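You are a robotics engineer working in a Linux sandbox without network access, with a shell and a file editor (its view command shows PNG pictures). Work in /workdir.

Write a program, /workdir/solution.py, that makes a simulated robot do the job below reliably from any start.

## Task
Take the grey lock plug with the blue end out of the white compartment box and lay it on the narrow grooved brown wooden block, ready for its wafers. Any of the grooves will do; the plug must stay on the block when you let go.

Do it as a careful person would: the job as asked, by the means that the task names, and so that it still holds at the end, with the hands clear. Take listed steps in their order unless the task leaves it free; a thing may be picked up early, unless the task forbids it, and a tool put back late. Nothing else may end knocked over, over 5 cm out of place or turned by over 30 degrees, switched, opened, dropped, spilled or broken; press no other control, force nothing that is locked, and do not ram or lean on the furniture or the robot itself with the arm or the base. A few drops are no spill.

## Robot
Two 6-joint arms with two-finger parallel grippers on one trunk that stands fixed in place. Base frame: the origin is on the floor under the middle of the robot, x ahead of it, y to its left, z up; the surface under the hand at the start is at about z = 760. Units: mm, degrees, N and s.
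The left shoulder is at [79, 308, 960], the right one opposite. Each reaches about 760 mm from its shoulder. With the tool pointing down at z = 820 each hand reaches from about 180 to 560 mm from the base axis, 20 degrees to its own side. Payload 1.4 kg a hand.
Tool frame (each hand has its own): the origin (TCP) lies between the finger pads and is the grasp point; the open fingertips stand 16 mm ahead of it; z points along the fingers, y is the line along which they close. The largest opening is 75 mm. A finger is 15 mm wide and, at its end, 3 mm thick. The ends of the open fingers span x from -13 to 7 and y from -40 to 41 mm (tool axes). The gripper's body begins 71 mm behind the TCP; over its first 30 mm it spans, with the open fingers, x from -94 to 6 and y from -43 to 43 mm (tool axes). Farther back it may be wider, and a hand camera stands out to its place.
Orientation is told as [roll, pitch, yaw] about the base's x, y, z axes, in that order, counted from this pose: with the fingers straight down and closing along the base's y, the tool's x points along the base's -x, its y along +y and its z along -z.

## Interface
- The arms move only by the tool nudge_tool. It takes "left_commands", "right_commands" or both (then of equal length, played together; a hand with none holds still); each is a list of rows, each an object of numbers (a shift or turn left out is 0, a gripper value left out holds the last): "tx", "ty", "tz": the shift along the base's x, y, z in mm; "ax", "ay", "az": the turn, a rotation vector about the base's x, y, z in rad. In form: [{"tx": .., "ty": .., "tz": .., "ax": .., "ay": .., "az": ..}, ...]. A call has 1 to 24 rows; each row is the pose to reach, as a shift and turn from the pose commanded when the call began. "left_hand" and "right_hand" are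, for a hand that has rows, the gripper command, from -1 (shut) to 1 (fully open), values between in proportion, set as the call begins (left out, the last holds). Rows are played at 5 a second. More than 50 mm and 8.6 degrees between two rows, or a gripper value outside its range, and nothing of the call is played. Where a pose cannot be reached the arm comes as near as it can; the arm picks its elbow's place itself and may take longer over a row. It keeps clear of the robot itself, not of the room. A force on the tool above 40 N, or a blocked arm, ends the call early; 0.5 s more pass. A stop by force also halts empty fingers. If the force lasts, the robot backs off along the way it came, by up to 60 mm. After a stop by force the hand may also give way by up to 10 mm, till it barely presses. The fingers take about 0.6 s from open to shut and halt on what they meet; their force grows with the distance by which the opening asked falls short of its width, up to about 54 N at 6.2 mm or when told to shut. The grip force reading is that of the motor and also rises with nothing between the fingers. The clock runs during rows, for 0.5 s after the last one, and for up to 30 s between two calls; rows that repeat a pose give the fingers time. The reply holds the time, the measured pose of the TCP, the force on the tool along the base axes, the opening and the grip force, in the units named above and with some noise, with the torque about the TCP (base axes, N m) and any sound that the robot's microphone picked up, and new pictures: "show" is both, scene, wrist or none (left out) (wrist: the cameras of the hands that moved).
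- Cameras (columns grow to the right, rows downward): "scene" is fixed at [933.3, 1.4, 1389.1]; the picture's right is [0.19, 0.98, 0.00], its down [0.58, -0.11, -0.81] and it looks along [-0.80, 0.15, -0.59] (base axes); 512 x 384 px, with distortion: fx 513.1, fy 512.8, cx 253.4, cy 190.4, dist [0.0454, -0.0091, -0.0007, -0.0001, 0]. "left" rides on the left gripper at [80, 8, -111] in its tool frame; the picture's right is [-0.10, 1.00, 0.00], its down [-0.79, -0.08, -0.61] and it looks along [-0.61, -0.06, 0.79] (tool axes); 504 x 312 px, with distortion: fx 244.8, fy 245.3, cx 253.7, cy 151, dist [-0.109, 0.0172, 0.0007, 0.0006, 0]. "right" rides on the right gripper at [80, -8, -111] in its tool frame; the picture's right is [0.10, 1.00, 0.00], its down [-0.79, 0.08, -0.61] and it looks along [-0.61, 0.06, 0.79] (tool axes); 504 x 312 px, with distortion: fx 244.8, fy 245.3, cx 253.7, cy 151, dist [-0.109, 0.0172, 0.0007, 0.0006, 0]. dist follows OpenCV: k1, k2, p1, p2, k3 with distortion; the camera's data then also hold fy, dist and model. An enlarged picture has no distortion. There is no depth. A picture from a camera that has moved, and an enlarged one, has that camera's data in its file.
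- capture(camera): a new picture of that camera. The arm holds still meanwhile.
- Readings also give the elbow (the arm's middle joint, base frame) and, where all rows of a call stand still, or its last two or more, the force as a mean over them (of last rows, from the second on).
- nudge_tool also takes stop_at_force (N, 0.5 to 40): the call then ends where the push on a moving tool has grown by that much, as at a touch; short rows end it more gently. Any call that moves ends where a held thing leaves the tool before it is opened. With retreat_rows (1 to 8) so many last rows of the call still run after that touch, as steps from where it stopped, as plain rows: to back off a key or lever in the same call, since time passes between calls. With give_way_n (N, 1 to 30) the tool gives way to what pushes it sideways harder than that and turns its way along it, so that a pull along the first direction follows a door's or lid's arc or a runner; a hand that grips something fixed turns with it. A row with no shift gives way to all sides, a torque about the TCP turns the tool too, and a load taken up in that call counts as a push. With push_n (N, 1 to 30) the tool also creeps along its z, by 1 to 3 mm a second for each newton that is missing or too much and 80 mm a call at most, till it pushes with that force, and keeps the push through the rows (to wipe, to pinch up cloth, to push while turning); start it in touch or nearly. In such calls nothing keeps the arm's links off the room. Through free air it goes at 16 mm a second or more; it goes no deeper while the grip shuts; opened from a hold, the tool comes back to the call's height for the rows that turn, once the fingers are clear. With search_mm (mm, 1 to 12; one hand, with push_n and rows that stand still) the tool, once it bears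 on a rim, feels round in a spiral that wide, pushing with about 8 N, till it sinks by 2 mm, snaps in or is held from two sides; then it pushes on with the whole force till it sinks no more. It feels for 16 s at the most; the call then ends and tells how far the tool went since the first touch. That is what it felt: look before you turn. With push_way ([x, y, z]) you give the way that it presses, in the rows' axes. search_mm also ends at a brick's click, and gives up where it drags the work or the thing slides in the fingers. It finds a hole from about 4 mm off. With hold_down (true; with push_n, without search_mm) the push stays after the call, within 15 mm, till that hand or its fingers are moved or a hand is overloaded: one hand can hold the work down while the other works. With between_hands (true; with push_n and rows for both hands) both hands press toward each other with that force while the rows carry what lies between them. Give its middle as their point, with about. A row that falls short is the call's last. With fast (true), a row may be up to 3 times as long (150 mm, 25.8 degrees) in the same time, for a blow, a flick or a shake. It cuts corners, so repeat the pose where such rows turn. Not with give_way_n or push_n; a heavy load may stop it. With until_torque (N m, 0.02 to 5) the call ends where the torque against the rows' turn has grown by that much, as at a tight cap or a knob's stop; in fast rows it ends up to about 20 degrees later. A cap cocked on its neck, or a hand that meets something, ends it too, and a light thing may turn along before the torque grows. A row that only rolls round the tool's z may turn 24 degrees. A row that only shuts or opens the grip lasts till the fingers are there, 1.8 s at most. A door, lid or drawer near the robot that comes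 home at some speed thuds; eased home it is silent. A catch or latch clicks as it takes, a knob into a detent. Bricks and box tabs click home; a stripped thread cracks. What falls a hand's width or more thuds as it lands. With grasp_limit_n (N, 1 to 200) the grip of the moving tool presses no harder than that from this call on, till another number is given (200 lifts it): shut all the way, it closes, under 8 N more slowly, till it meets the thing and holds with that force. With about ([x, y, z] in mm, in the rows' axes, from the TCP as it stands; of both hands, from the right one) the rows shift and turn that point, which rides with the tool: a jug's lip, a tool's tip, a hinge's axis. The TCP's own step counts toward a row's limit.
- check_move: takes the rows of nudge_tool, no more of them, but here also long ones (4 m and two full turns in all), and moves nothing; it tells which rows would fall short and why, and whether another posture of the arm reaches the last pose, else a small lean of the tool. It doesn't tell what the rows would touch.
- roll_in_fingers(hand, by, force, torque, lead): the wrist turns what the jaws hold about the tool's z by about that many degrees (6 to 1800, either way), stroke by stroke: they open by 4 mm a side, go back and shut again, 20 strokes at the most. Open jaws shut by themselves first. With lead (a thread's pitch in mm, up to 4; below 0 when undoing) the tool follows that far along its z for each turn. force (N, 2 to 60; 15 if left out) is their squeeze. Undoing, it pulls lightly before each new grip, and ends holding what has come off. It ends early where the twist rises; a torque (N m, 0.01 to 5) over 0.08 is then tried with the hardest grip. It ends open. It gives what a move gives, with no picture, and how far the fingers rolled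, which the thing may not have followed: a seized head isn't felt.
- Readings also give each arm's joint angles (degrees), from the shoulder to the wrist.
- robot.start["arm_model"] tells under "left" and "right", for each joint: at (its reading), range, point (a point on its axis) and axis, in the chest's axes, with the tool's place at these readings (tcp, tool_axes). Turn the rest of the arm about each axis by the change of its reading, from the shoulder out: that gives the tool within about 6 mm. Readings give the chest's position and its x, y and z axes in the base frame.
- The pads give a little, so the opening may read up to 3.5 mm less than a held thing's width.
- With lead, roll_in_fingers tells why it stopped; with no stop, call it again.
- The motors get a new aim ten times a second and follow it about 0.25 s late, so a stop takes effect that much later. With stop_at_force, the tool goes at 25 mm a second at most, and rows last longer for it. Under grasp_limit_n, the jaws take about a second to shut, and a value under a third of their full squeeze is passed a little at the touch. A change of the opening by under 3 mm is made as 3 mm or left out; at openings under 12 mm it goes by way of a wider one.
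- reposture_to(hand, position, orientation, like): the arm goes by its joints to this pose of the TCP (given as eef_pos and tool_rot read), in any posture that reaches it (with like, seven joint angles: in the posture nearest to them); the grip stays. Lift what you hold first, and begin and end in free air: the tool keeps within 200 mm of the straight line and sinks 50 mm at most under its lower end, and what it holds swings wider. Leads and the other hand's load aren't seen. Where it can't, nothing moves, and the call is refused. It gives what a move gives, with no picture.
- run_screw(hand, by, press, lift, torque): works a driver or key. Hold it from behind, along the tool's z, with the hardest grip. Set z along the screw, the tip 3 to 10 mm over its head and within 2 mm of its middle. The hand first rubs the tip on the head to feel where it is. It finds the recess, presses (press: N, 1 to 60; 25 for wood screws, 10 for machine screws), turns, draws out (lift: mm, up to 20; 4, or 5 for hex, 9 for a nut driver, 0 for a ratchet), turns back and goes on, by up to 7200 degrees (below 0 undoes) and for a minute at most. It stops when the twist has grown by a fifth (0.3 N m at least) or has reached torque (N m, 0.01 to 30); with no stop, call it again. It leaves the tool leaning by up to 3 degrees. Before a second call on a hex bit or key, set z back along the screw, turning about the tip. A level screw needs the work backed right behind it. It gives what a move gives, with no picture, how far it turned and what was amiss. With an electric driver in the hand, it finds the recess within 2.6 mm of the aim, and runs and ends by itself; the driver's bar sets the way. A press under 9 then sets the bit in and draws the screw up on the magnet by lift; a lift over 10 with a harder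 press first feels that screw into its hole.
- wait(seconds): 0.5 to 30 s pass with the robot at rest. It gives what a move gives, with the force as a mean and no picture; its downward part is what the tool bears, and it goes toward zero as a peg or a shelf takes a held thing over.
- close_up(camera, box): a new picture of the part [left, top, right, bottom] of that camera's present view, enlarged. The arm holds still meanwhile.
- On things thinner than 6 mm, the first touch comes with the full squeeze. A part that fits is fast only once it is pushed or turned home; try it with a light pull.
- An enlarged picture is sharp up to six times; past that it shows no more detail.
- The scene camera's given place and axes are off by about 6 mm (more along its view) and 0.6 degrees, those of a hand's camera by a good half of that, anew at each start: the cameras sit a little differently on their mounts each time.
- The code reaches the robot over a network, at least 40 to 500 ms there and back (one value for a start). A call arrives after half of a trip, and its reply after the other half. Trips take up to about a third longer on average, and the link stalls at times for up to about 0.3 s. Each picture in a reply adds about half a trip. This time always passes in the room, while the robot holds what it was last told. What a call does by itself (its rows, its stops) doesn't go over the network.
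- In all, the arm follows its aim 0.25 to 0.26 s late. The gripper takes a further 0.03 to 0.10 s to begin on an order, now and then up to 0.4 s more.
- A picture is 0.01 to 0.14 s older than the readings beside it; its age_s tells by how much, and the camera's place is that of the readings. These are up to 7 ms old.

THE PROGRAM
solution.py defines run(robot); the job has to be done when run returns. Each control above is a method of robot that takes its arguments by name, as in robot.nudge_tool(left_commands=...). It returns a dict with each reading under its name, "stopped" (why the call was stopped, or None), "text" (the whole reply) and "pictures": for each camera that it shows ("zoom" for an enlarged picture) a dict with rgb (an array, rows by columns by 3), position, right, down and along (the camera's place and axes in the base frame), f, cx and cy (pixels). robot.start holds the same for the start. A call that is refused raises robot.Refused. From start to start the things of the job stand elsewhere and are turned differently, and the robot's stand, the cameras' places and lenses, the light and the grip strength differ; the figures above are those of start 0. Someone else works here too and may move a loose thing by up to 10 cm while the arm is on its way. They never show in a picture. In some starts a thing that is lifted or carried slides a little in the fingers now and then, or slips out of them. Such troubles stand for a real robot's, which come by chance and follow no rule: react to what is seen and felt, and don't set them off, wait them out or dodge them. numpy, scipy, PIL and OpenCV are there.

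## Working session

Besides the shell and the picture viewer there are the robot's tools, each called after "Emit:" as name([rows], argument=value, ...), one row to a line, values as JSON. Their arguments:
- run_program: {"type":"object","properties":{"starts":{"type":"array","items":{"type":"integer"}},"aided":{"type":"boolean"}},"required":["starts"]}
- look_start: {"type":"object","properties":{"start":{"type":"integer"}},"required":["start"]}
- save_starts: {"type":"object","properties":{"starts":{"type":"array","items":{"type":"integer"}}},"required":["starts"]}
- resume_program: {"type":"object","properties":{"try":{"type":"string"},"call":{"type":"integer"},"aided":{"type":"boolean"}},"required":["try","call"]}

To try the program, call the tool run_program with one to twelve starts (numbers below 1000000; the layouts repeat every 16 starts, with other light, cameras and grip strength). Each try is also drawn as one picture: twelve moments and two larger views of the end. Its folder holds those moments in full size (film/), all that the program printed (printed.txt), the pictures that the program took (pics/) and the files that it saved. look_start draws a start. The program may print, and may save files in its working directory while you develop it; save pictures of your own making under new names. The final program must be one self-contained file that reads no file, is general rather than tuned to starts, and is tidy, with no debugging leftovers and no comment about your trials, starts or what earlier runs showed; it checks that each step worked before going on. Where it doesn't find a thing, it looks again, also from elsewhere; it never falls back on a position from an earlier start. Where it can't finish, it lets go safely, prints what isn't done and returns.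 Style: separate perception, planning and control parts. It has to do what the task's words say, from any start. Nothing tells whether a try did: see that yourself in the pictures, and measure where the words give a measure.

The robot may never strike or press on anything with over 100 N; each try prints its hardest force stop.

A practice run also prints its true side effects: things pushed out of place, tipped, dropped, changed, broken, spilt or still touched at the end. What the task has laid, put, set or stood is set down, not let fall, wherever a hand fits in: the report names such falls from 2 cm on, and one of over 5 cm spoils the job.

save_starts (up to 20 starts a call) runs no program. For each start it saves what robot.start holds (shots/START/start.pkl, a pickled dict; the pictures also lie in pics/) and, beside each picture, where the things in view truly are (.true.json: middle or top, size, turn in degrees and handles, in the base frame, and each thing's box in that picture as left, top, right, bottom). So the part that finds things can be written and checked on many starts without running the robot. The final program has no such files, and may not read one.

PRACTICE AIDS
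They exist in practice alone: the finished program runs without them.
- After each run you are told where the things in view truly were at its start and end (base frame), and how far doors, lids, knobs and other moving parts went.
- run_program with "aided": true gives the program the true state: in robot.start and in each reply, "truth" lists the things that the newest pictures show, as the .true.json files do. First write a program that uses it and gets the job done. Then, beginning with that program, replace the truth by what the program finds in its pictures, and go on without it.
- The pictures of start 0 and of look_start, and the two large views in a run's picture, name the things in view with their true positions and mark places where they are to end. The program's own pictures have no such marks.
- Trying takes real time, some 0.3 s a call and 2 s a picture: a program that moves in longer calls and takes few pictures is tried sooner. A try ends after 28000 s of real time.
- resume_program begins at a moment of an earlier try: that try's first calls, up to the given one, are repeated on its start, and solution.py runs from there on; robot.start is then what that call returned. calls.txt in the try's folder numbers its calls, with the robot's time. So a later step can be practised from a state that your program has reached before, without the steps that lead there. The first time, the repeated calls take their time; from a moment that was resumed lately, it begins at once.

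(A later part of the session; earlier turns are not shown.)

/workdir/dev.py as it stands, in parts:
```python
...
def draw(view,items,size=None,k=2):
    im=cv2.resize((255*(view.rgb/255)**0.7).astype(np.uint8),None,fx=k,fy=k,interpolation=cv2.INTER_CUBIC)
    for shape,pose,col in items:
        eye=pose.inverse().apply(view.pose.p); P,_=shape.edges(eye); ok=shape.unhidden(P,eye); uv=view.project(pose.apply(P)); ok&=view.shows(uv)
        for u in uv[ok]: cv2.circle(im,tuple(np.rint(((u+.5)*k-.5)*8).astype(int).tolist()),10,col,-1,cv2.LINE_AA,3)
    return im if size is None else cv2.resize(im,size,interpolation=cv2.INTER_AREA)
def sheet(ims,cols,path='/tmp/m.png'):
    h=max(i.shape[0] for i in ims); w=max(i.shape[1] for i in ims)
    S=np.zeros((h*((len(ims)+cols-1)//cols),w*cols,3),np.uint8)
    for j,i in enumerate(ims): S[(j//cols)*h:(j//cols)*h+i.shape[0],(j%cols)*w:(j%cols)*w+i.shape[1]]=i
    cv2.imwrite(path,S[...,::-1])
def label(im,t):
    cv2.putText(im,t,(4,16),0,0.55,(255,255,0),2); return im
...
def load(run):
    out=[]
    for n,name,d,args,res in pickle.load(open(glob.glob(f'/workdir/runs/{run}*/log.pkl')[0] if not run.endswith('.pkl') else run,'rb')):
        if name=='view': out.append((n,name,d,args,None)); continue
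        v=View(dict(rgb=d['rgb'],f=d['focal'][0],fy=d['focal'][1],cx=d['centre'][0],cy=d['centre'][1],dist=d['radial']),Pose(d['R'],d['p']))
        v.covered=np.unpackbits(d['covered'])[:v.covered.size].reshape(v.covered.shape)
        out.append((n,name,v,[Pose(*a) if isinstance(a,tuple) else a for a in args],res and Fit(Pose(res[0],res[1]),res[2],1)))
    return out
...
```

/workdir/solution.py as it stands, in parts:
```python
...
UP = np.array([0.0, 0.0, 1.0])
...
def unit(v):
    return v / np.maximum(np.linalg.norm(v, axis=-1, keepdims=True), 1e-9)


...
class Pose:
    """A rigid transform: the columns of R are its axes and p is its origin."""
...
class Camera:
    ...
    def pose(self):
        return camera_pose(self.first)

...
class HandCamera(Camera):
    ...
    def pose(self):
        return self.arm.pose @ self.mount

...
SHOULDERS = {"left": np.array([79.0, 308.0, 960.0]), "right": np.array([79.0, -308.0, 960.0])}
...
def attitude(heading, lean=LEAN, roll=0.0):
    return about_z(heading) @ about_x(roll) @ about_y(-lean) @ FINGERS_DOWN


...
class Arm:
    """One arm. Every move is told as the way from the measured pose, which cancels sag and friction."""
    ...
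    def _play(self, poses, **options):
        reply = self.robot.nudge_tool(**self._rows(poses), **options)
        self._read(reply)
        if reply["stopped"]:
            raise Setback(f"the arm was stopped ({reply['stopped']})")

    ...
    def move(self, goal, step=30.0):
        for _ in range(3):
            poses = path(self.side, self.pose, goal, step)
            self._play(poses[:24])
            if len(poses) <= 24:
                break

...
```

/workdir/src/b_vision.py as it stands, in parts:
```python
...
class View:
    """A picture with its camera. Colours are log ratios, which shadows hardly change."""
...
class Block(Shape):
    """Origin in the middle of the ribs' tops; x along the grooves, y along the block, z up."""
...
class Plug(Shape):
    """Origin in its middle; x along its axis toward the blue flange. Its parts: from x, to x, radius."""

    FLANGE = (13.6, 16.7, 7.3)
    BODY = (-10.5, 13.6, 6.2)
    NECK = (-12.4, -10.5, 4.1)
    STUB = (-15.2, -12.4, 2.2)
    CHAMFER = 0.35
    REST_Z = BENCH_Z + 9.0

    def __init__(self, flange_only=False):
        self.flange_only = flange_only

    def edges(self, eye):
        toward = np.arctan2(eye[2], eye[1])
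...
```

```bash
cd /workdir; grep -v true runs/011_start16/log.txt | cut -c1-170 | tail -n +10
```

```text
[11] plug fit 0.70 1.00 [373.8, -11.5, 773.7] [-0.5, -6.2, 48.8]
[11] rel 70 [9.0, 14.1, -68.7]
[12]   mv r n=2 d=[-4.7, 16.1, 1.3]  -> [370.9, -15.5, 853.9] [0.0, -13.2, 48.9] F[3.5, 2.2, 0.6] o=30.6 g=0.0   
[13] plug fit 0.69 1.00 [374.7, -10.6, 773.0] [0.4, -6.5, 48.8]
[13] rel 70 [0.9, 0.1, -70.1]
[14] plug fit 0.69 1.00 [374.7, -10.7, 773.0] [0.3, -6.4, 48.8]
[14] rel 35 [0.9, 0.1, -70.1]
[15]   mv r n=3 d=[0.5, 0.7, -35.1]  -> [372.8, -12.6, 821.6] [-0.1, -13.7, 49.0] F[-0.5, -1.3, 1.8] o=30.6 g=0.0   
[16]   mv r n=1 d=[-1.5, -1.9, -2.6]  -> [371.3, -14.2, 818.7] [0.0, -13.5, 48.9] F[0.6, 0.2, 0.9] o=30.6 g=0.1   
[17] plug fit 0.64 1.00 [374.5, -12.8, 773.9] [0.4, 2.8, 49.4]
[17] rel 12 [-2.1, -1.9, -33.6]
[18]   mv r n=2 d=[0.1, -2.9, -21.6]  -> [371.3, -15.8, 798.9] [-0.1, -13.6, 48.9] F[0.3, 1.4, 2.3] o=30.6 g=0.0   
[19] plug fit 0.66 1.00 [374.7, -14.2, 773.5] [0.3, 1.7, 49.0]
[19] rel 8 [-1.5, -2.6, -14.6]
[20]   mv r n=1 d=[1.0, -2.8, -6.6]  -> [371.0, -17.3, 790.8] [0.0, -13.5, 49.0] F[-4.2, -1.7, 3.3] o=30.6 g=0.0   
[21] plug fit 0.53 1.00 [376.7, -13.2, 771.0] [0.5, 1.7, 46.4]
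[22]   mv r n=1 d=[2.8, 0.5, -3.0]  -> [370.4, -19.9, 785.3] [0.0, -12.7, 48.9] F[-3.1, -1.6, 0.9] o=30.6 g=0.1   
[22] down [4.1, 0.0, -3.1] [-3.1, -1.6, 0.9]
[23]   mv r n=1 d=[2.8, 3.0, -3.0]  -> [373.3, -16.9, 782.9] [0.0, -12.8, 48.9] F[-3.3, -2.6, 1.0] o=30.6 g=0.0   
[23] down [-0.0, 0.1, -0.7] [-3.3, -2.6, 1.0]
[24]   mv r n=1 d=[-0.1, 0.0, -3.0]  -> [373.5, -16.9, 782.6] [0.0, -12.8, 48.9] F[-4.4, -1.4, 2.7] o=30.6 g=0.0   
[24] down [-0.2, 0.2, -0.4] [-4.4, -1.4, 2.7]
[25]   mv r n=1 d=[-0.3, 0.0, -3.0]  -> [373.5, -17.2, 782.3] [0.0, -12.8, 48.9] F[-3.4, -3.3, 4.0] o=30.4 g=0.0   
[25] down [0.0, 0.4, -0.1] [-3.4, -3.3, 4.0]
[26]   mv r n=1 d=[-0.3, 0.3, -3.0]  -> [373.4, -17.0, 782.2] [0.0, -12.8, 48.9] F[-2.4, -1.1, 5.4] o=30.4 g=0.0   
[26] down [-0.0, 0.2, 0.0] [-2.4, -1.1, 5.4]
[27]   mv r n=1 d=[-0.2, 0.1, -3.0]  -> [373.5, -17.1, 781.9] [0.1, -12.8, 48.9] F[-3.2, -2.2, 6.3] o=30.4 g=0.1   
[27] down [-0.0, 0.4, 0.3] [-3.2, -2.2, 6.3]
[28]   mv r n=1 d=[-0.3, 0.2, -3.0]  -> [373.3, -16.9, 781.8] [0.1, -12.8, 48.9] F[-3.0, -2.3, 7.5] o=30.4 g=0.0   
[28] down [-0.0, 0.1, 0.4] [-3.0, -2.3, 7.5]
[29]   mv r n=1 d=[-0.1, 0.0, -3.0]  -> [373.3, -16.6, 781.9] [0.1, -12.8, 48.9] F[-3.0, -3.1, 9.0] o=30.4 g=0.0   
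[29] down [-0.3, -0.1, 0.3] [-3.0, -3.1, 9.0]
[30] plug fit 0.53 1.00 [376.7, -13.9, 770.0] [0.3, 1.1, 49.3]
[30] touch [-0.6, -1.3, -0.6]
[31]   mv r n=1 d=[0.0, 0.0, 10.0]  -> [373.5, -16.7, 782.4] [0.1, -12.8, 48.9] F[-1.3, -0.3, 5.0] o=30.4 g=0.0   
[31] back [-0.3, 0.1, -0.2] [-1.3, -0.3, 5.0]
[32]   mv r n=5 d=[0.0, 0.0, 0.0] {'right_hand': -1.0} -> [371.4, -14.4, 782.2] [0.8, -12.9, 48.8] F[-2.2, -0.5, 5.3] o=11.2 g=54.0   
[32] shut 11.20
[34]   mv r n=5 d=[0.0, 0.0, 59.6]  -> [370.1, -16.9, 822.5] [0.8, -11.8, 48.8] F[-0.5, 0.4, -2.6] o=11.2 g=53.9   
[35]   mv r n=2 d=[0.0, 0.0, 19.5]  -> [370.2, -17.6, 842.6] [0.7, -11.8, 48.7] F[-3.6, -1.8, -1.8] o=11.2 g=54.4   
[37]   chk every row is in reach
[37] seat Seat(groove=0.0, flipped=False, pitch=0, roll=0)
[38]   mv r n=9 d=[-82.9, -114.0, -1.1]  -> [289.9, -130.0, 848.9] [-0.1, -12.4, 32.3] F[2.5, 2.9, -0.1] o=11.2 g=54.3   
[39] block fit 0.75 1.00 [284.5, -115.3, 779.8] [2.7, -4.2, 34.8]
[39] rel 45 [-1.4, 13.9, -52.3] 11.20
[40]   mv r n=2 d=[-9.0, 10.7, -7.3]  -> [283.3, -121.9, 841.3] [2.4, -17.1, 33.1] F[2.9, 0.5, 0.0] o=11.2 g=53.9   
[41]   mv r n=1 d=[-2.7, 2.8, 0.3]  -> [280.3, -119.0, 841.2] [2.5, -17.1, 33.6] F[2.5, 2.3, -0.5] o=11.2 g=53.5   
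[42] block fit 0.76 1.00 [284.1, -113.2, 780.3] [2.8, -4.5, 35.6]
[42] rel 45 [1.2, 1.3, -44.3] 11.20
[43]   mv r n=1 d=[0.3, 1.8, 0.7]  -> [280.7, -117.5, 841.8] [2.7, -17.7, 34.6] F[4.9, 2.8, -1.4] o=11.2 g=53.8   
[44] block fit 0.76 1.00 [284.5, -112.9, 780.4] [2.7, -4.6, 35.6]
[44] rel 20 [0.5, 0.2, -44.8] 11.20
[45]   mv r n=2 d=[0.3, 0.5, -24.8]  -> [282.3, -115.8, 821.5] [2.8, -18.6, 34.6] F[0.1, -0.5, 2.6] o=11.2 g=54.4   
[46]   mv r n=1 d=[-1.7, -0.9, -4.3]  -> [279.9, -117.4, 816.9] [2.8, -18.5, 34.6] F[-1.2, -0.8, 1.8] o=11.2 g=54.1   
[47] block fit 0.70 1.00 [283.7, -114.2, 780.3] [1.8, -4.2, 35.2]
[47] rel 8 [-0.1, -0.6, -20.1] 11.20
[48]   mv r n=1 d=[0.3, -0.6, -12.1]  -> [276.9, -119.9, 801.3] [2.4, -16.3, 34.6] F[-1.9, -2.7, 0.3] o=11.2 g=54.4   
[49]   mv r n=1 d=[2.7, 2.2, 3.8]  -> [282.3, -115.4, 805.9] [2.5, -16.9, 34.6] F[-1.1, -2.5, -0.2] o=11.2 g=53.3   
[50]   mv r n=1 d=[-2.7, -2.3, -0.8]  -> [281.4, -116.0, 805.4] [2.5, -16.8, 34.7] F[0.8, -0.4, -0.3] o=11.2 g=53.8   
[51]   mv r n=1 d=[-1.8, -1.7, -0.3]  -> [277.6, -118.5, 803.1] [2.4, -16.2, 34.7] F[3.6, 0.6, -0.1] o=11.2 g=53.6   
[52]   mv r n=1 d=[2.0, 0.8, 2.0]  -> [277.6, -119.0, 803.0] [2.4, -16.1, 34.7] F[0.8, 0.9, -2.1] o=11.2 g=54.3   
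[53]   mv r n=1 d=[2.0, 1.3, 2.1]  -> [279.1, -118.1, 804.7] [2.4, -16.2, 34.7] F[-1.3, 0.0, -2.5] o=11.2 g=53.5   
[54] block fit 0.71 0.95 [284.1, -114.9, 780.1] [1.6, -3.6, 34.6]
[54] rel 4 [0.9, -0.8, -8.2] 11.20
[55]   mv r n=1 d=[1.2, -0.2, -4.2]  -> [280.2, -117.9, 804.9] [2.5, -16.4, 34.5] F[-3.0, -2.6, 0.6] o=11.2 g=54.4   
[56]   mv r n=1 d=[-0.1, -0.4, -3.9]  -> [282.1, -116.5, 802.5] [2.5, -16.7, 34.6] F[-0.4, -1.0, 1.6] o=11.2 g=54.0   
[57]   mv r n=1 d=[-2.0, -1.8, -1.5]  -> [282.0, -116.1, 801.5] [2.5, -17.0, 34.6] F[1.1, 0.2, 2.6] o=11.2 g=54.0   
[58]   mv r n=1 d=[-1.9, -2.2, -0.5]  -> [278.0, -119.6, 798.5] [2.5, -16.4, 34.6] F[-0.1, 1.3, 1.0] o=11.2 g=54.2   
[59]   mv r n=1 d=[2.1, 1.3, 2.5]  -> [277.5, -120.3, 798.8] [2.4, -16.1, 34.6] F[-2.3, -0.3, -1.6] o=11.2 g=54.4   
[60]   mv r n=1 d=[2.6, 2.0, 2.2]  -> [281.3, -118.0, 801.7] [2.4, -16.6, 34.6] F[-2.7, -1.3, -1.1] o=11.2 g=54.1   
[62]   mv r n=1 d=[-0.8, -0.6, -2.5]  -> [281.8, -117.5, 801.7] [2.4, -16.7, 34.6] F[-1.1, -0.1, 1.1] o=11.2 g=54.3   
[62] down [-1.8, 0.3, -4.7] [-1.1, -0.1, 1.1]
[63]   mv r n=1 d=[-1.7, -0.8, -2.5]  -> [281.5, -116.5, 800.9] [2.4, -17.0, 34.7] F[3.0, 0.8, 0.8] o=11.2 g=54.1   
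[63] down [-2.1, -0.7, -3.9] [3.0, 0.8, 0.8]
[64]   mv r n=1 d=[-1.4, -1.8, -2.5]  -> [279.9, -118.8, 798.5] [2.5, -16.9, 34.6] F[1.1, 1.5, 1.3] o=11.2 g=53.7   
[64] down [0.5, 0.3, -1.5] [1.1, 1.5, 1.3]
[65]   mv r n=1 d=[0.2, 0.5, -2.5]  -> [279.8, -118.6, 798.2] [2.5, -16.9, 34.6] F[-0.9, -0.1, 3.2] o=11.2 g=54.2   
[65] down [0.5, 0.1, -1.2] [-0.9, -0.1, 3.2]
[66]   mv r n=1 d=[0.3, 0.3, -2.5]  -> [280.0, -118.7, 797.7] [2.4, -16.9, 34.6] F[-2.1, -1.3, 5.9] o=11.2 g=53.7   
[66] down [0.3, 0.3, -0.7] [-2.1, -1.3, 5.9]
[67] block fit 0.66 0.86 [284.1, -116.2, 779.5] [1.7, -3.9, 34.7]
[67] touch [-0.1, -1.1, -1.7]
[68]   mv r n=1 d=[0.0, 0.0, 4.0]  -> [280.2, -118.7, 797.9] [2.4, -16.9, 34.6] F[-1.6, -0.5, 3.4] o=11.2 g=54.0   
[69]   mv r n=3 d=[0.0, 0.0, 0.0] {'right_hand': -0.5466666666666666} -> [280.8, -117.9, 798.4] [2.6, -17.2, 34.9] F[-0.7, -0.1, 2.0] o=17.2 g=0.1   
[71]   mv r n=3 d=[0.0, 0.0, 0.0] {'right_hand': -0.09333333333333338} -> [280.7, -117.4, 798.5] [2.7, -17.2, 34.8] F[-0.4, -0.1, 3.2] o=34.2 g=0.0   
[72]   mv r n=3 d=[0.0, 0.0, 36.5]  -> [276.9, -120.9, 827.5] [2.6, -16.2, 34.8] F[-3.4, -1.7, -1.5] o=34.2 g=0.1   
[73]   mv r n=1 d=[0.0, 0.0, 7.5]  -> [276.7, -120.4, 834.9] [2.6, -16.1, 35.0] F[-0.2, 0.1, -3.3] o=34.2 g=0.0   
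[74] block fit 0.73 1.00 [288.5, -118.6, 780.0] [2.8, -4.3, 35.7]
[75] plug fit 0.71 1.00 [286.6, -119.4, 781.9] [0.8, -3.6, 35.0]
[76]   mv r n=4 d=[0.0, 0.0, 45.2]  -> [276.8, -120.6, 879.9] [2.6, -16.1, 35.0] F[0.2, -0.1, -2.1] o=34.2 g=0.1   
```

```bash
cd /workdir; cat > /tmp/a.py <<'E'
exec(open('/workdir/dev.py').read())
L=load('011'); ims=[]
for n,k,v,a,f in L:
    if k=='view' and n in(33,36,61,70): ims.append(label(draw(View(v),[],k=1.35),str(n)))
    if k=='plug' and n in(21,30,75): ims.append(label(draw(v,[(Plug(),f.pose,(255,0,0))],k=1.35),str(n)))
    if k=='block' and n in(39,67): ims.append(label(draw(v,[(Block(),f.pose,(0,255,0))],k=1.35),str(n)))
sheet(ims,3)
E
python /tmp/a.py
```

```text
(no output)
```

View /tmp/m.png

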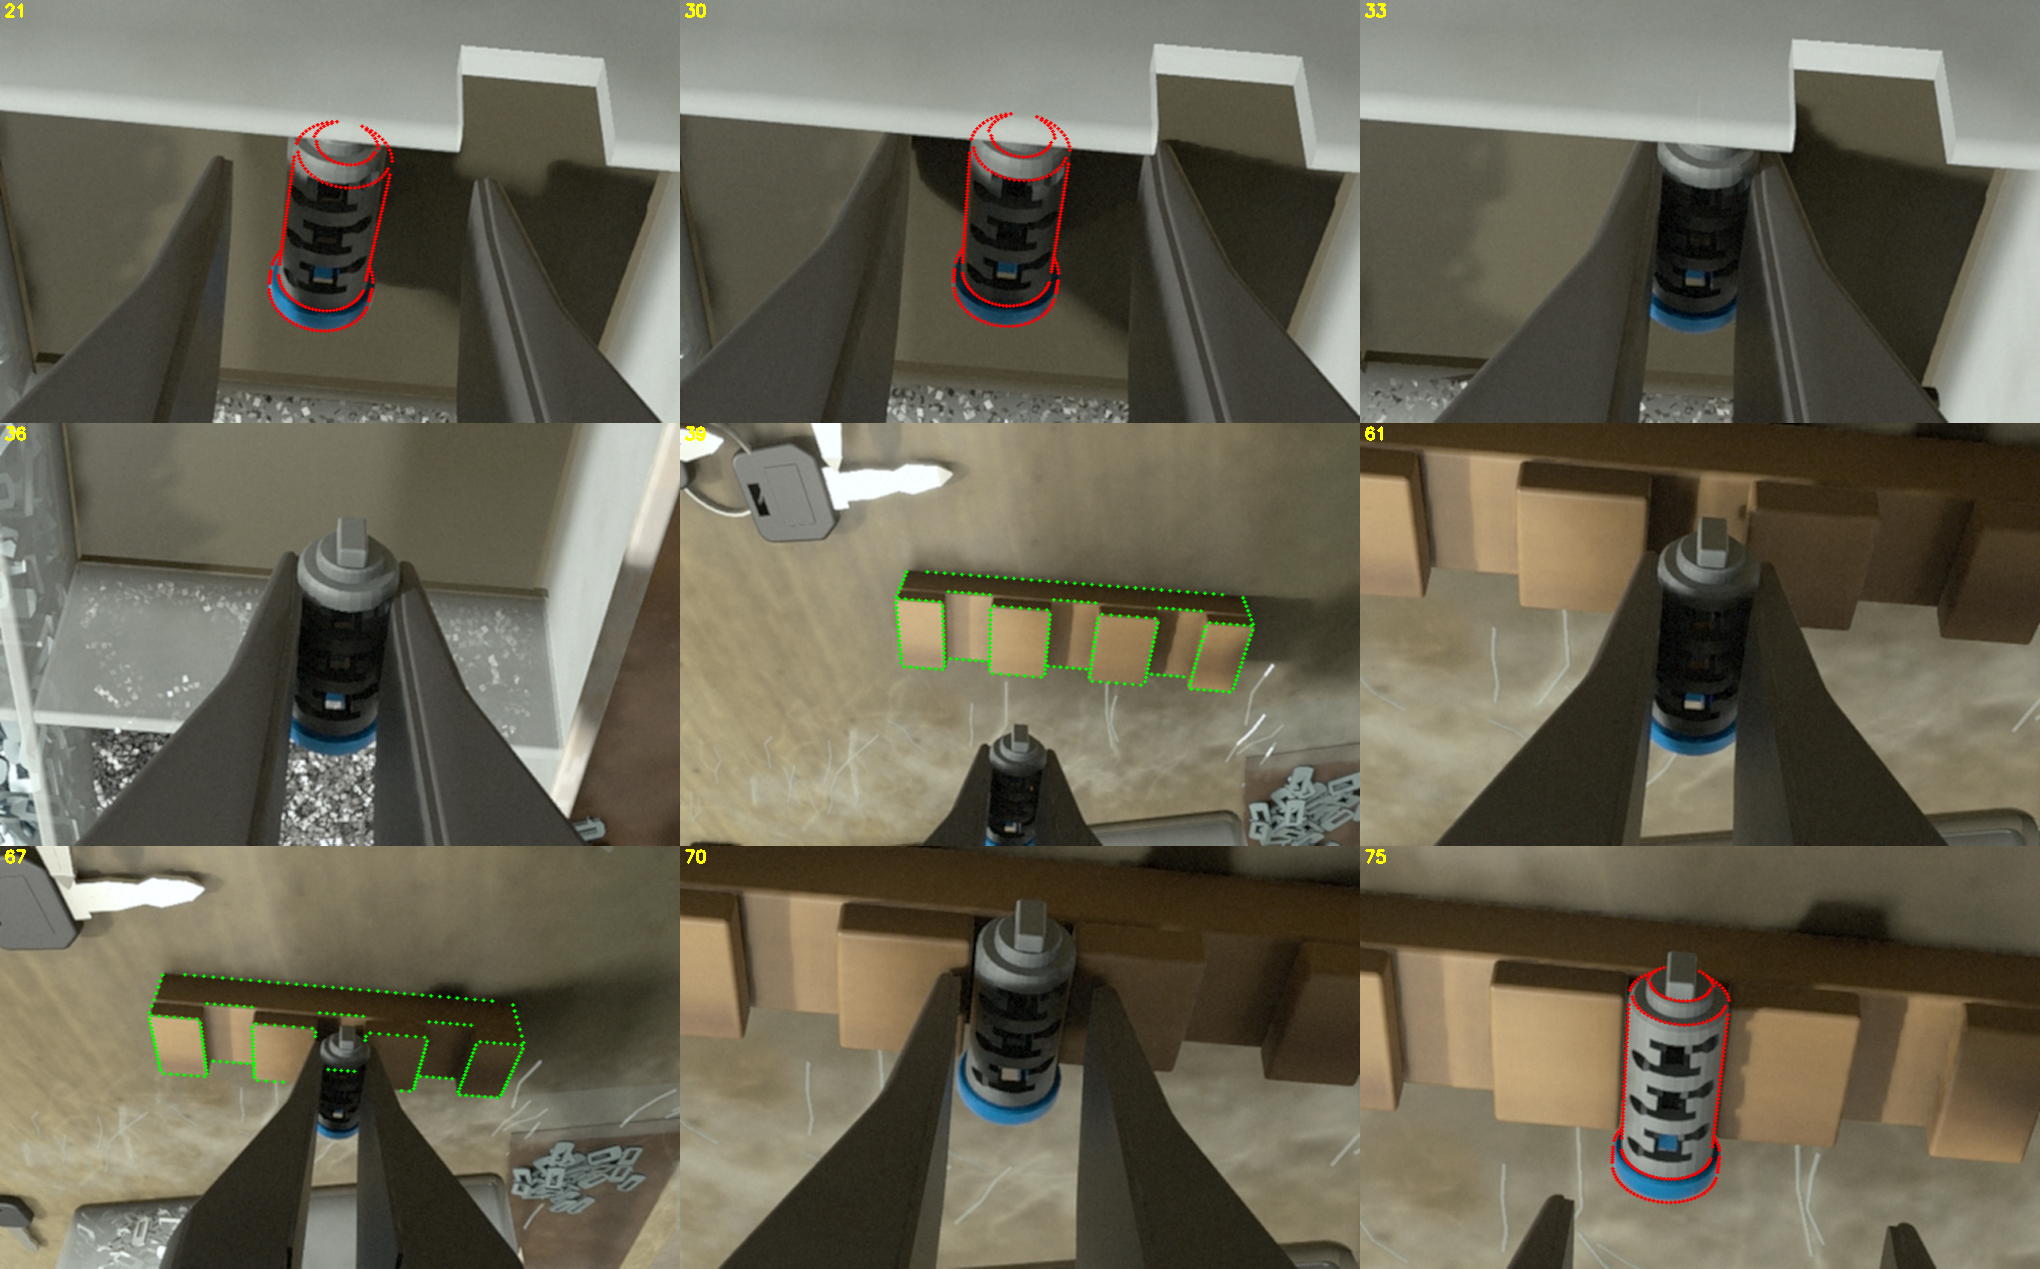

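```bash
cd /workdir; python - <<'E'
s=open('src/b_vision.py').read()
s=s.replace("FLANGE = (13.6, 16.7, 7.3)","FLANGE = (12.75, 15.9, 7.4)").replace("BODY = (-10.5, 13.6, 6.2)","BODY = (-11.7, 12.75, 6.3)").replace("NECK = (-12.4, -10.5, 4.1)","NECK = (-13.65, -11.7, 4.15)").replace("STUB = (-15.2, -12.4, 2.2)","STUB = (-16.5, -13.65, 2.2)")
open('src/b_vision.py','w').write(s)
E
cp src/g_job.py /tmp/g_job_first.py
cat src/[a-f]*.py > solution.py; cat >> solution.py <<'E'
def run(robot):
    arm, other = Arm(robot, "right"), Arm(robot, "left")
    other.move(Pose(other.pose.R, (270, 390, 970)), 40)
    out=open('t.txt','w'); rng=np.random.default_rng(0)
    for p,h in (((288,-125,850),110),((400,-60,850),-30)):
        G=Pose(attitude(h),p); arm.move(G); arm.move(G)
        rad=unit((G.p-SHOULDERS['right'])*(1,1,0)); tan=np.cross(UP,rad); B=np.array([rad,tan,UP])
        S={'up16':[UP*16*k for k in (.6,1,1,.6,.25,0)],
           'up20 in10 t5':[(UP*20-rad*10+tan*5)*k for k in (.6,1,1,.6,.25,0)],
           'up20 out10 t5':[(UP*20+rad*10+tan*5)*k for k in (.6,1,1,.6,.25,0)],
           'up25 fast':[(UP*25+tan*5)*k for k in (1,1,.5,0)],
           'dither':[(UP*.7+rad*.7+tan*.4)*k for k in (12,12,-9,-9,7,7,-5.5,-5.5,4,4,-3,-3,2,2,0)]}
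        for name,offs in S.items():
            E=[]
            for k in range(12):
                if k%4==0: goal=G.p+rng.uniform(-3,3,3)
                arm._play([Pose(arm.pose.R,goal+o) for o in offs]); E.append(B@(arm.pose.p-goal))
            E=np.array(E)
            print(p,name,'\n  rad',E[:,0].round(1).tolist(),'\n  tan',E[:,1].round(1).tolist(),'\n  up ',E[:,2].round(1).tolist(),file=out)
            arm._play([arm.pose]*5); print('  creep',(B@(arm.pose.p-goal)-E[-1]).round(1),file=out)
E
```

```text
(no output)
```

Emit:
run_program(starts=[16], aided=true)

```text
start 16: the program ran to its end; ended at 310 s after 136 calls; force stops 0; side effects: none; picture: runs/012_start16/film.png
truly, at the start (base frame, mm): lock plug middle [380.0, -23.0, 770.0], turned -135.0 degrees; grooved block middle [288.0, -125.0, 769.0], turned 31.0 degrees; high-window wafer middle [287.0, 25.0, 761.0], turned 22.0 degrees; high-window wafer middle [285.0, 4.0, 763.0], turned -85.0 degrees; high-window wafer middle [285.0, 16.0, 761.0], turned -142.0 degrees; high-window wafer middle [277.0, 7.0, 761.0], turned -141.0 degrees; high-window wafer middle [281.0, -2.0, 763.0], turned -29.0 degrees; high-window wafer middle [296.0, 4.0, 763.0], turned 20.0 degrees; high-window wafer middle [295.0, 11.0, 761.0], turned 180.0 degrees; high-window wafer middle [294.0, -1.0, 763.0], turned -9.0 degrees; high-window wafer middle [310.0, 25.0, 762.0], turned 0.0 degrees; high-window wafer middle [309.0, 11.0, 763.0], turned 0.0 degrees; high-window wafer middle [300.0, -7.0, 765.0], turned 43.0 degrees; high-window wafer middle [314.0, 18.0, 763.0], turned 16.0 degrees; high-window wafer middle [309.0, 2.0, 764.0], turned 103.0 degrees; high-window wafer middle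 [293.0, -9.0, 761.0], turned -4.0 degrees
truly, at the end (base frame, mm): lock plug middle [380.0, -23.0, 770.0], turned -135.0 degrees; grooved block middle [288.0, -125.0, 769.0], turned 31.0 degrees; compartment box middle [475.0, 11.0, 784.0], turned -134.0 degrees; high-window wafer middle [316.0, -8.0, 763.0], turned -136.0 degrees; high-window wafer middle [309.0, 2.0, 764.0], turned 103.0 degrees; high-window wafer middle [300.0, -7.0, 765.0], turned 43.0 degrees; high-window wafer middle [314.0, 18.0, 763.0], turned 16.0 degrees; high-window wafer middle [290.0, -18.0, 763.0], turned 36.0 degrees; key middle [490.0, -172.0, 763.0], turned 33.0 degrees; high-window wafer middle [296.0, 4.0, 763.0], turned 20.0 degrees; high-window wafer middle [310.0, 25.0, 762.0], turned 0.0 degrees; high-window wafer middle [295.0, 11.0, 761.0], turned 180.0 degrees; high-window wafer middle [285.0, 4.0, 763.0], turned -85.0 degrees; high-window wafer middle [281.0, -2.0, 763.0], turned -29.0 degrees; high-window wafer middle [285.0, 16.0, 761.0], turned -142.0 degrees; high-window wafer middle [277.0, 7.0, 761.0], turned -141.0 degrees
truly, parts that move: key ring turns from -150 (shut) to 150 (open) degrees: 17.8 at the start, 17.8 to 17.8 on the way, 17.8 at the end; second key turns from -150 (shut) to 150 (open) degrees: 1.8 at the start, 1.8 to 1.8 on the way, 1.8 at the end; second key turns from -150 (shut) to 150 (open) degrees: 47.5 at the start, 47.5 to 47.5 on the way, 47.5 at the end; second key turns from -150 (shut) to 150 (open) degrees: 19.4 at the start, 19.4 to 19.4 on the way, 19.4 at the end; key ring turns from -150 (shut) to 150 (open) degrees: -6.8 at the start, -6.8 to -6.8 on the way, -6.8 at the end; second key turns from -150 (shut) to 150 (open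) degrees: 24.1 at the start, 24.1 to 24.1 on the way, 24.1 at the end; second key turns from -150 (shut) to 150 (open) degrees: 39.9 at the start, 39.9 to 39.9 on the way, 39.9 at the end; key ring turns from -150 (shut) to 150 (open) degrees: -39.6 at the start, -39.6 to -39.6 on the way, -39.6 at the end
```

```bash
cd /workdir; cat runs/012_start16/t.txt
```

```text
(288, -125, 850) up16 
  rad [-1.0, 0.4, 0.2, -0.7, 0.5, 0.0, -0.5, -0.6, 1.4, -0.4, -0.1, -0.1] 
  tan [0.7, 0.6, -0.5, 0.2, -1.7, -0.1, -0.1, 0.3, 2.0, 0.2, -0.4, 0.4] 
  up  [-0.7, 0.5, 0.3, 0.8, -0.4, -0.4, -0.1, 0.4, 0.7, -0.5, 0.2, -0.8]
  creep [-0.6 -0.5 -0.3]
(288, -125, 850) up20 in10 t5 
  rad [-2.9, -2.5, 0.4, 0.7, 2.7, 0.5, 0.5, -0.8, 0.4, -1.3, -1.6, -1.0] 
  tan [0.8, 0.3, -0.2, -0.5, 0.4, -0.1, 0.8, 0.3, -1.5, 0.5, 0.5, 0.2] 
  up  [-1.1, -0.9, -0.3, 0.4, 1.6, 0.6, -1.1, 1.0, -0.0, -0.1, -2.0, -0.6]
  creep [ 0.1 -0.1  0.1]
(288, -125, 850) up20 out10 t5 
  rad [5.0, -0.5, -0.9, 0.9, -0.8, 0.7, -0.0, -0.2, 0.5, -1.1, 0.7, -0.5] 
  tan [-1.3, 1.3, -1.3, -0.0, 0.3, 0.6, -0.3, 0.1, -0.5, 1.1, 0.3, -1.0] 
  up  [3.3, -3.0, -0.4, 0.9, -1.2, 1.2, 0.2, -0.6, 0.8, -0.9, 0.4, 0.1]
  creep [-0.5 -0.1 -0.3]
(288, -125, 850) up25 fast 
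  rad [2.2, 0.0, -1.1, 0.3, 0.6, 0.1, -1.2, 0.4, -0.7, 0.1, 1.4, -1.2] 
  tan [-1.5, 0.6, 0.7, 0.6, -0.5, 0.4, -0.1, 0.2, 1.1, -0.9, 0.9, 0.0] 
  up  [2.8, -0.2, 0.2, 0.4, -0.9, -0.2, 0.9, -0.2, -0.4, -0.4, 0.5, -1.4]
  creep [-0.1 -0.  -0.3]
(288, -125, 850) dither 
  rad [-2.9, -0.1, 0.8, 1.0, -2.2, 2.2, -0.4, 0.2, -2.4, 1.4, 0.4, -0.6] 
  tan [-2.0, -0.2, -0.1, 0.0, -0.9, 1.5, -1.3, 0.5, 0.4, -0.3, 0.3, 0.1] 
  up  [-3.5, 0.4, 1.1, -0.5, -1.3, 2.5, -1.0, -0.3, -1.4, 1.8, -0.3, -0.8]
  creep [-0.   0.1  0.1]
(400, -60, 850) up16 
  rad [0.5, -0.2, 0.7, -1.2, -0.1, -0.0, 0.5, 0.5, -0.0, 0.1, 0.4, -1.3] 
  tan [0.8, 0.3, 0.0, 0.1, -2.9, 0.1, 0.2, -0.0, 0.7, 0.5, -0.1, 0.5] 
  up  [-0.6, -0.6, 1.2, -1.8, -0.0, 0.3, 1.1, -0.1, 2.4, 0.9, -0.5, -2.1]
  creep [-0.1 -0.  -0.2]
(400, -60, 850) up20 in10 t5 
  rad [-3.2, -0.2, -1.3, 1.6, -0.4, -0.0, -1.5, 0.6, 1.4, -1.4, 0.1, 0.6] 
  tan [1.7, 0.1, 0.1, -0.7, 0.2, -1.1, -0.1, -0.6, -0.6, 1.7, 0.7, 0.5] 
  up  [-2.3, 0.4, -0.9, 1.0, -0.5, -0.0, 0.1, -0.3, 0.8, -1.2, 0.7, 0.8]
  creep [0.3 0.1 0.2]
(400, -60, 850) up20 out10 t5 
  rad [2.7, -1.7, 1.6, -0.8, -0.1, 1.7, -0.3, -1.0, -0.4, 0.5, -0.6, 0.3] 
  tan [-0.4, -0.2, -0.3, -0.0, 0.4, 0.5, -0.4, 0.5, 0.2, -0.5, -0.4, 0.2] 
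  up  [-3.5, -3.7, 2.6, -1.8, 0.2, 2.2, -1.2, -0.7, -1.8, 0.5, 0.9, 0.9]
  creep [-0.1  0.1  0. ]
(400, -60, 850) up25 fast 
  rad [3.2, 2.0, -2.1, 1.9, -2.7, 0.1, 1.3, -1.2, 1.6, -1.2, 0.6, -1.3] 
  tan [-0.4, -0.2, 0.1, -0.5, -0.6, -0.5, -0.4, 0.7, 1.4, -0.1, -0.0, -0.9] 
  up  [8.7, 0.8, -2.8, 3.3, -3.8, 2.0, 1.5, -1.7, 1.7, -2.5, 2.1, -1.5]
  creep [-0.1 -0.2  0. ]
(400, -60, 850) dither 
  rad [-2.7, -0.3, 1.4, -0.9, 1.4, -1.5, 1.5, 0.5, -2.0, -0.1, 1.1, -0.2] 
  tan [-1.2, 1.0, 0.1, 0.5, -1.1, -0.3, 0.1, 1.1, -1.2, -0.6, 1.4, -0.2] 
  up  [-6.2, -0.9, 0.6, -0.8, 2.2, -1.7, 0.8, 0.2, -0.9, 0.5, 0.7, -1.3]
  creep [-0.1  0.1  0. ]
```

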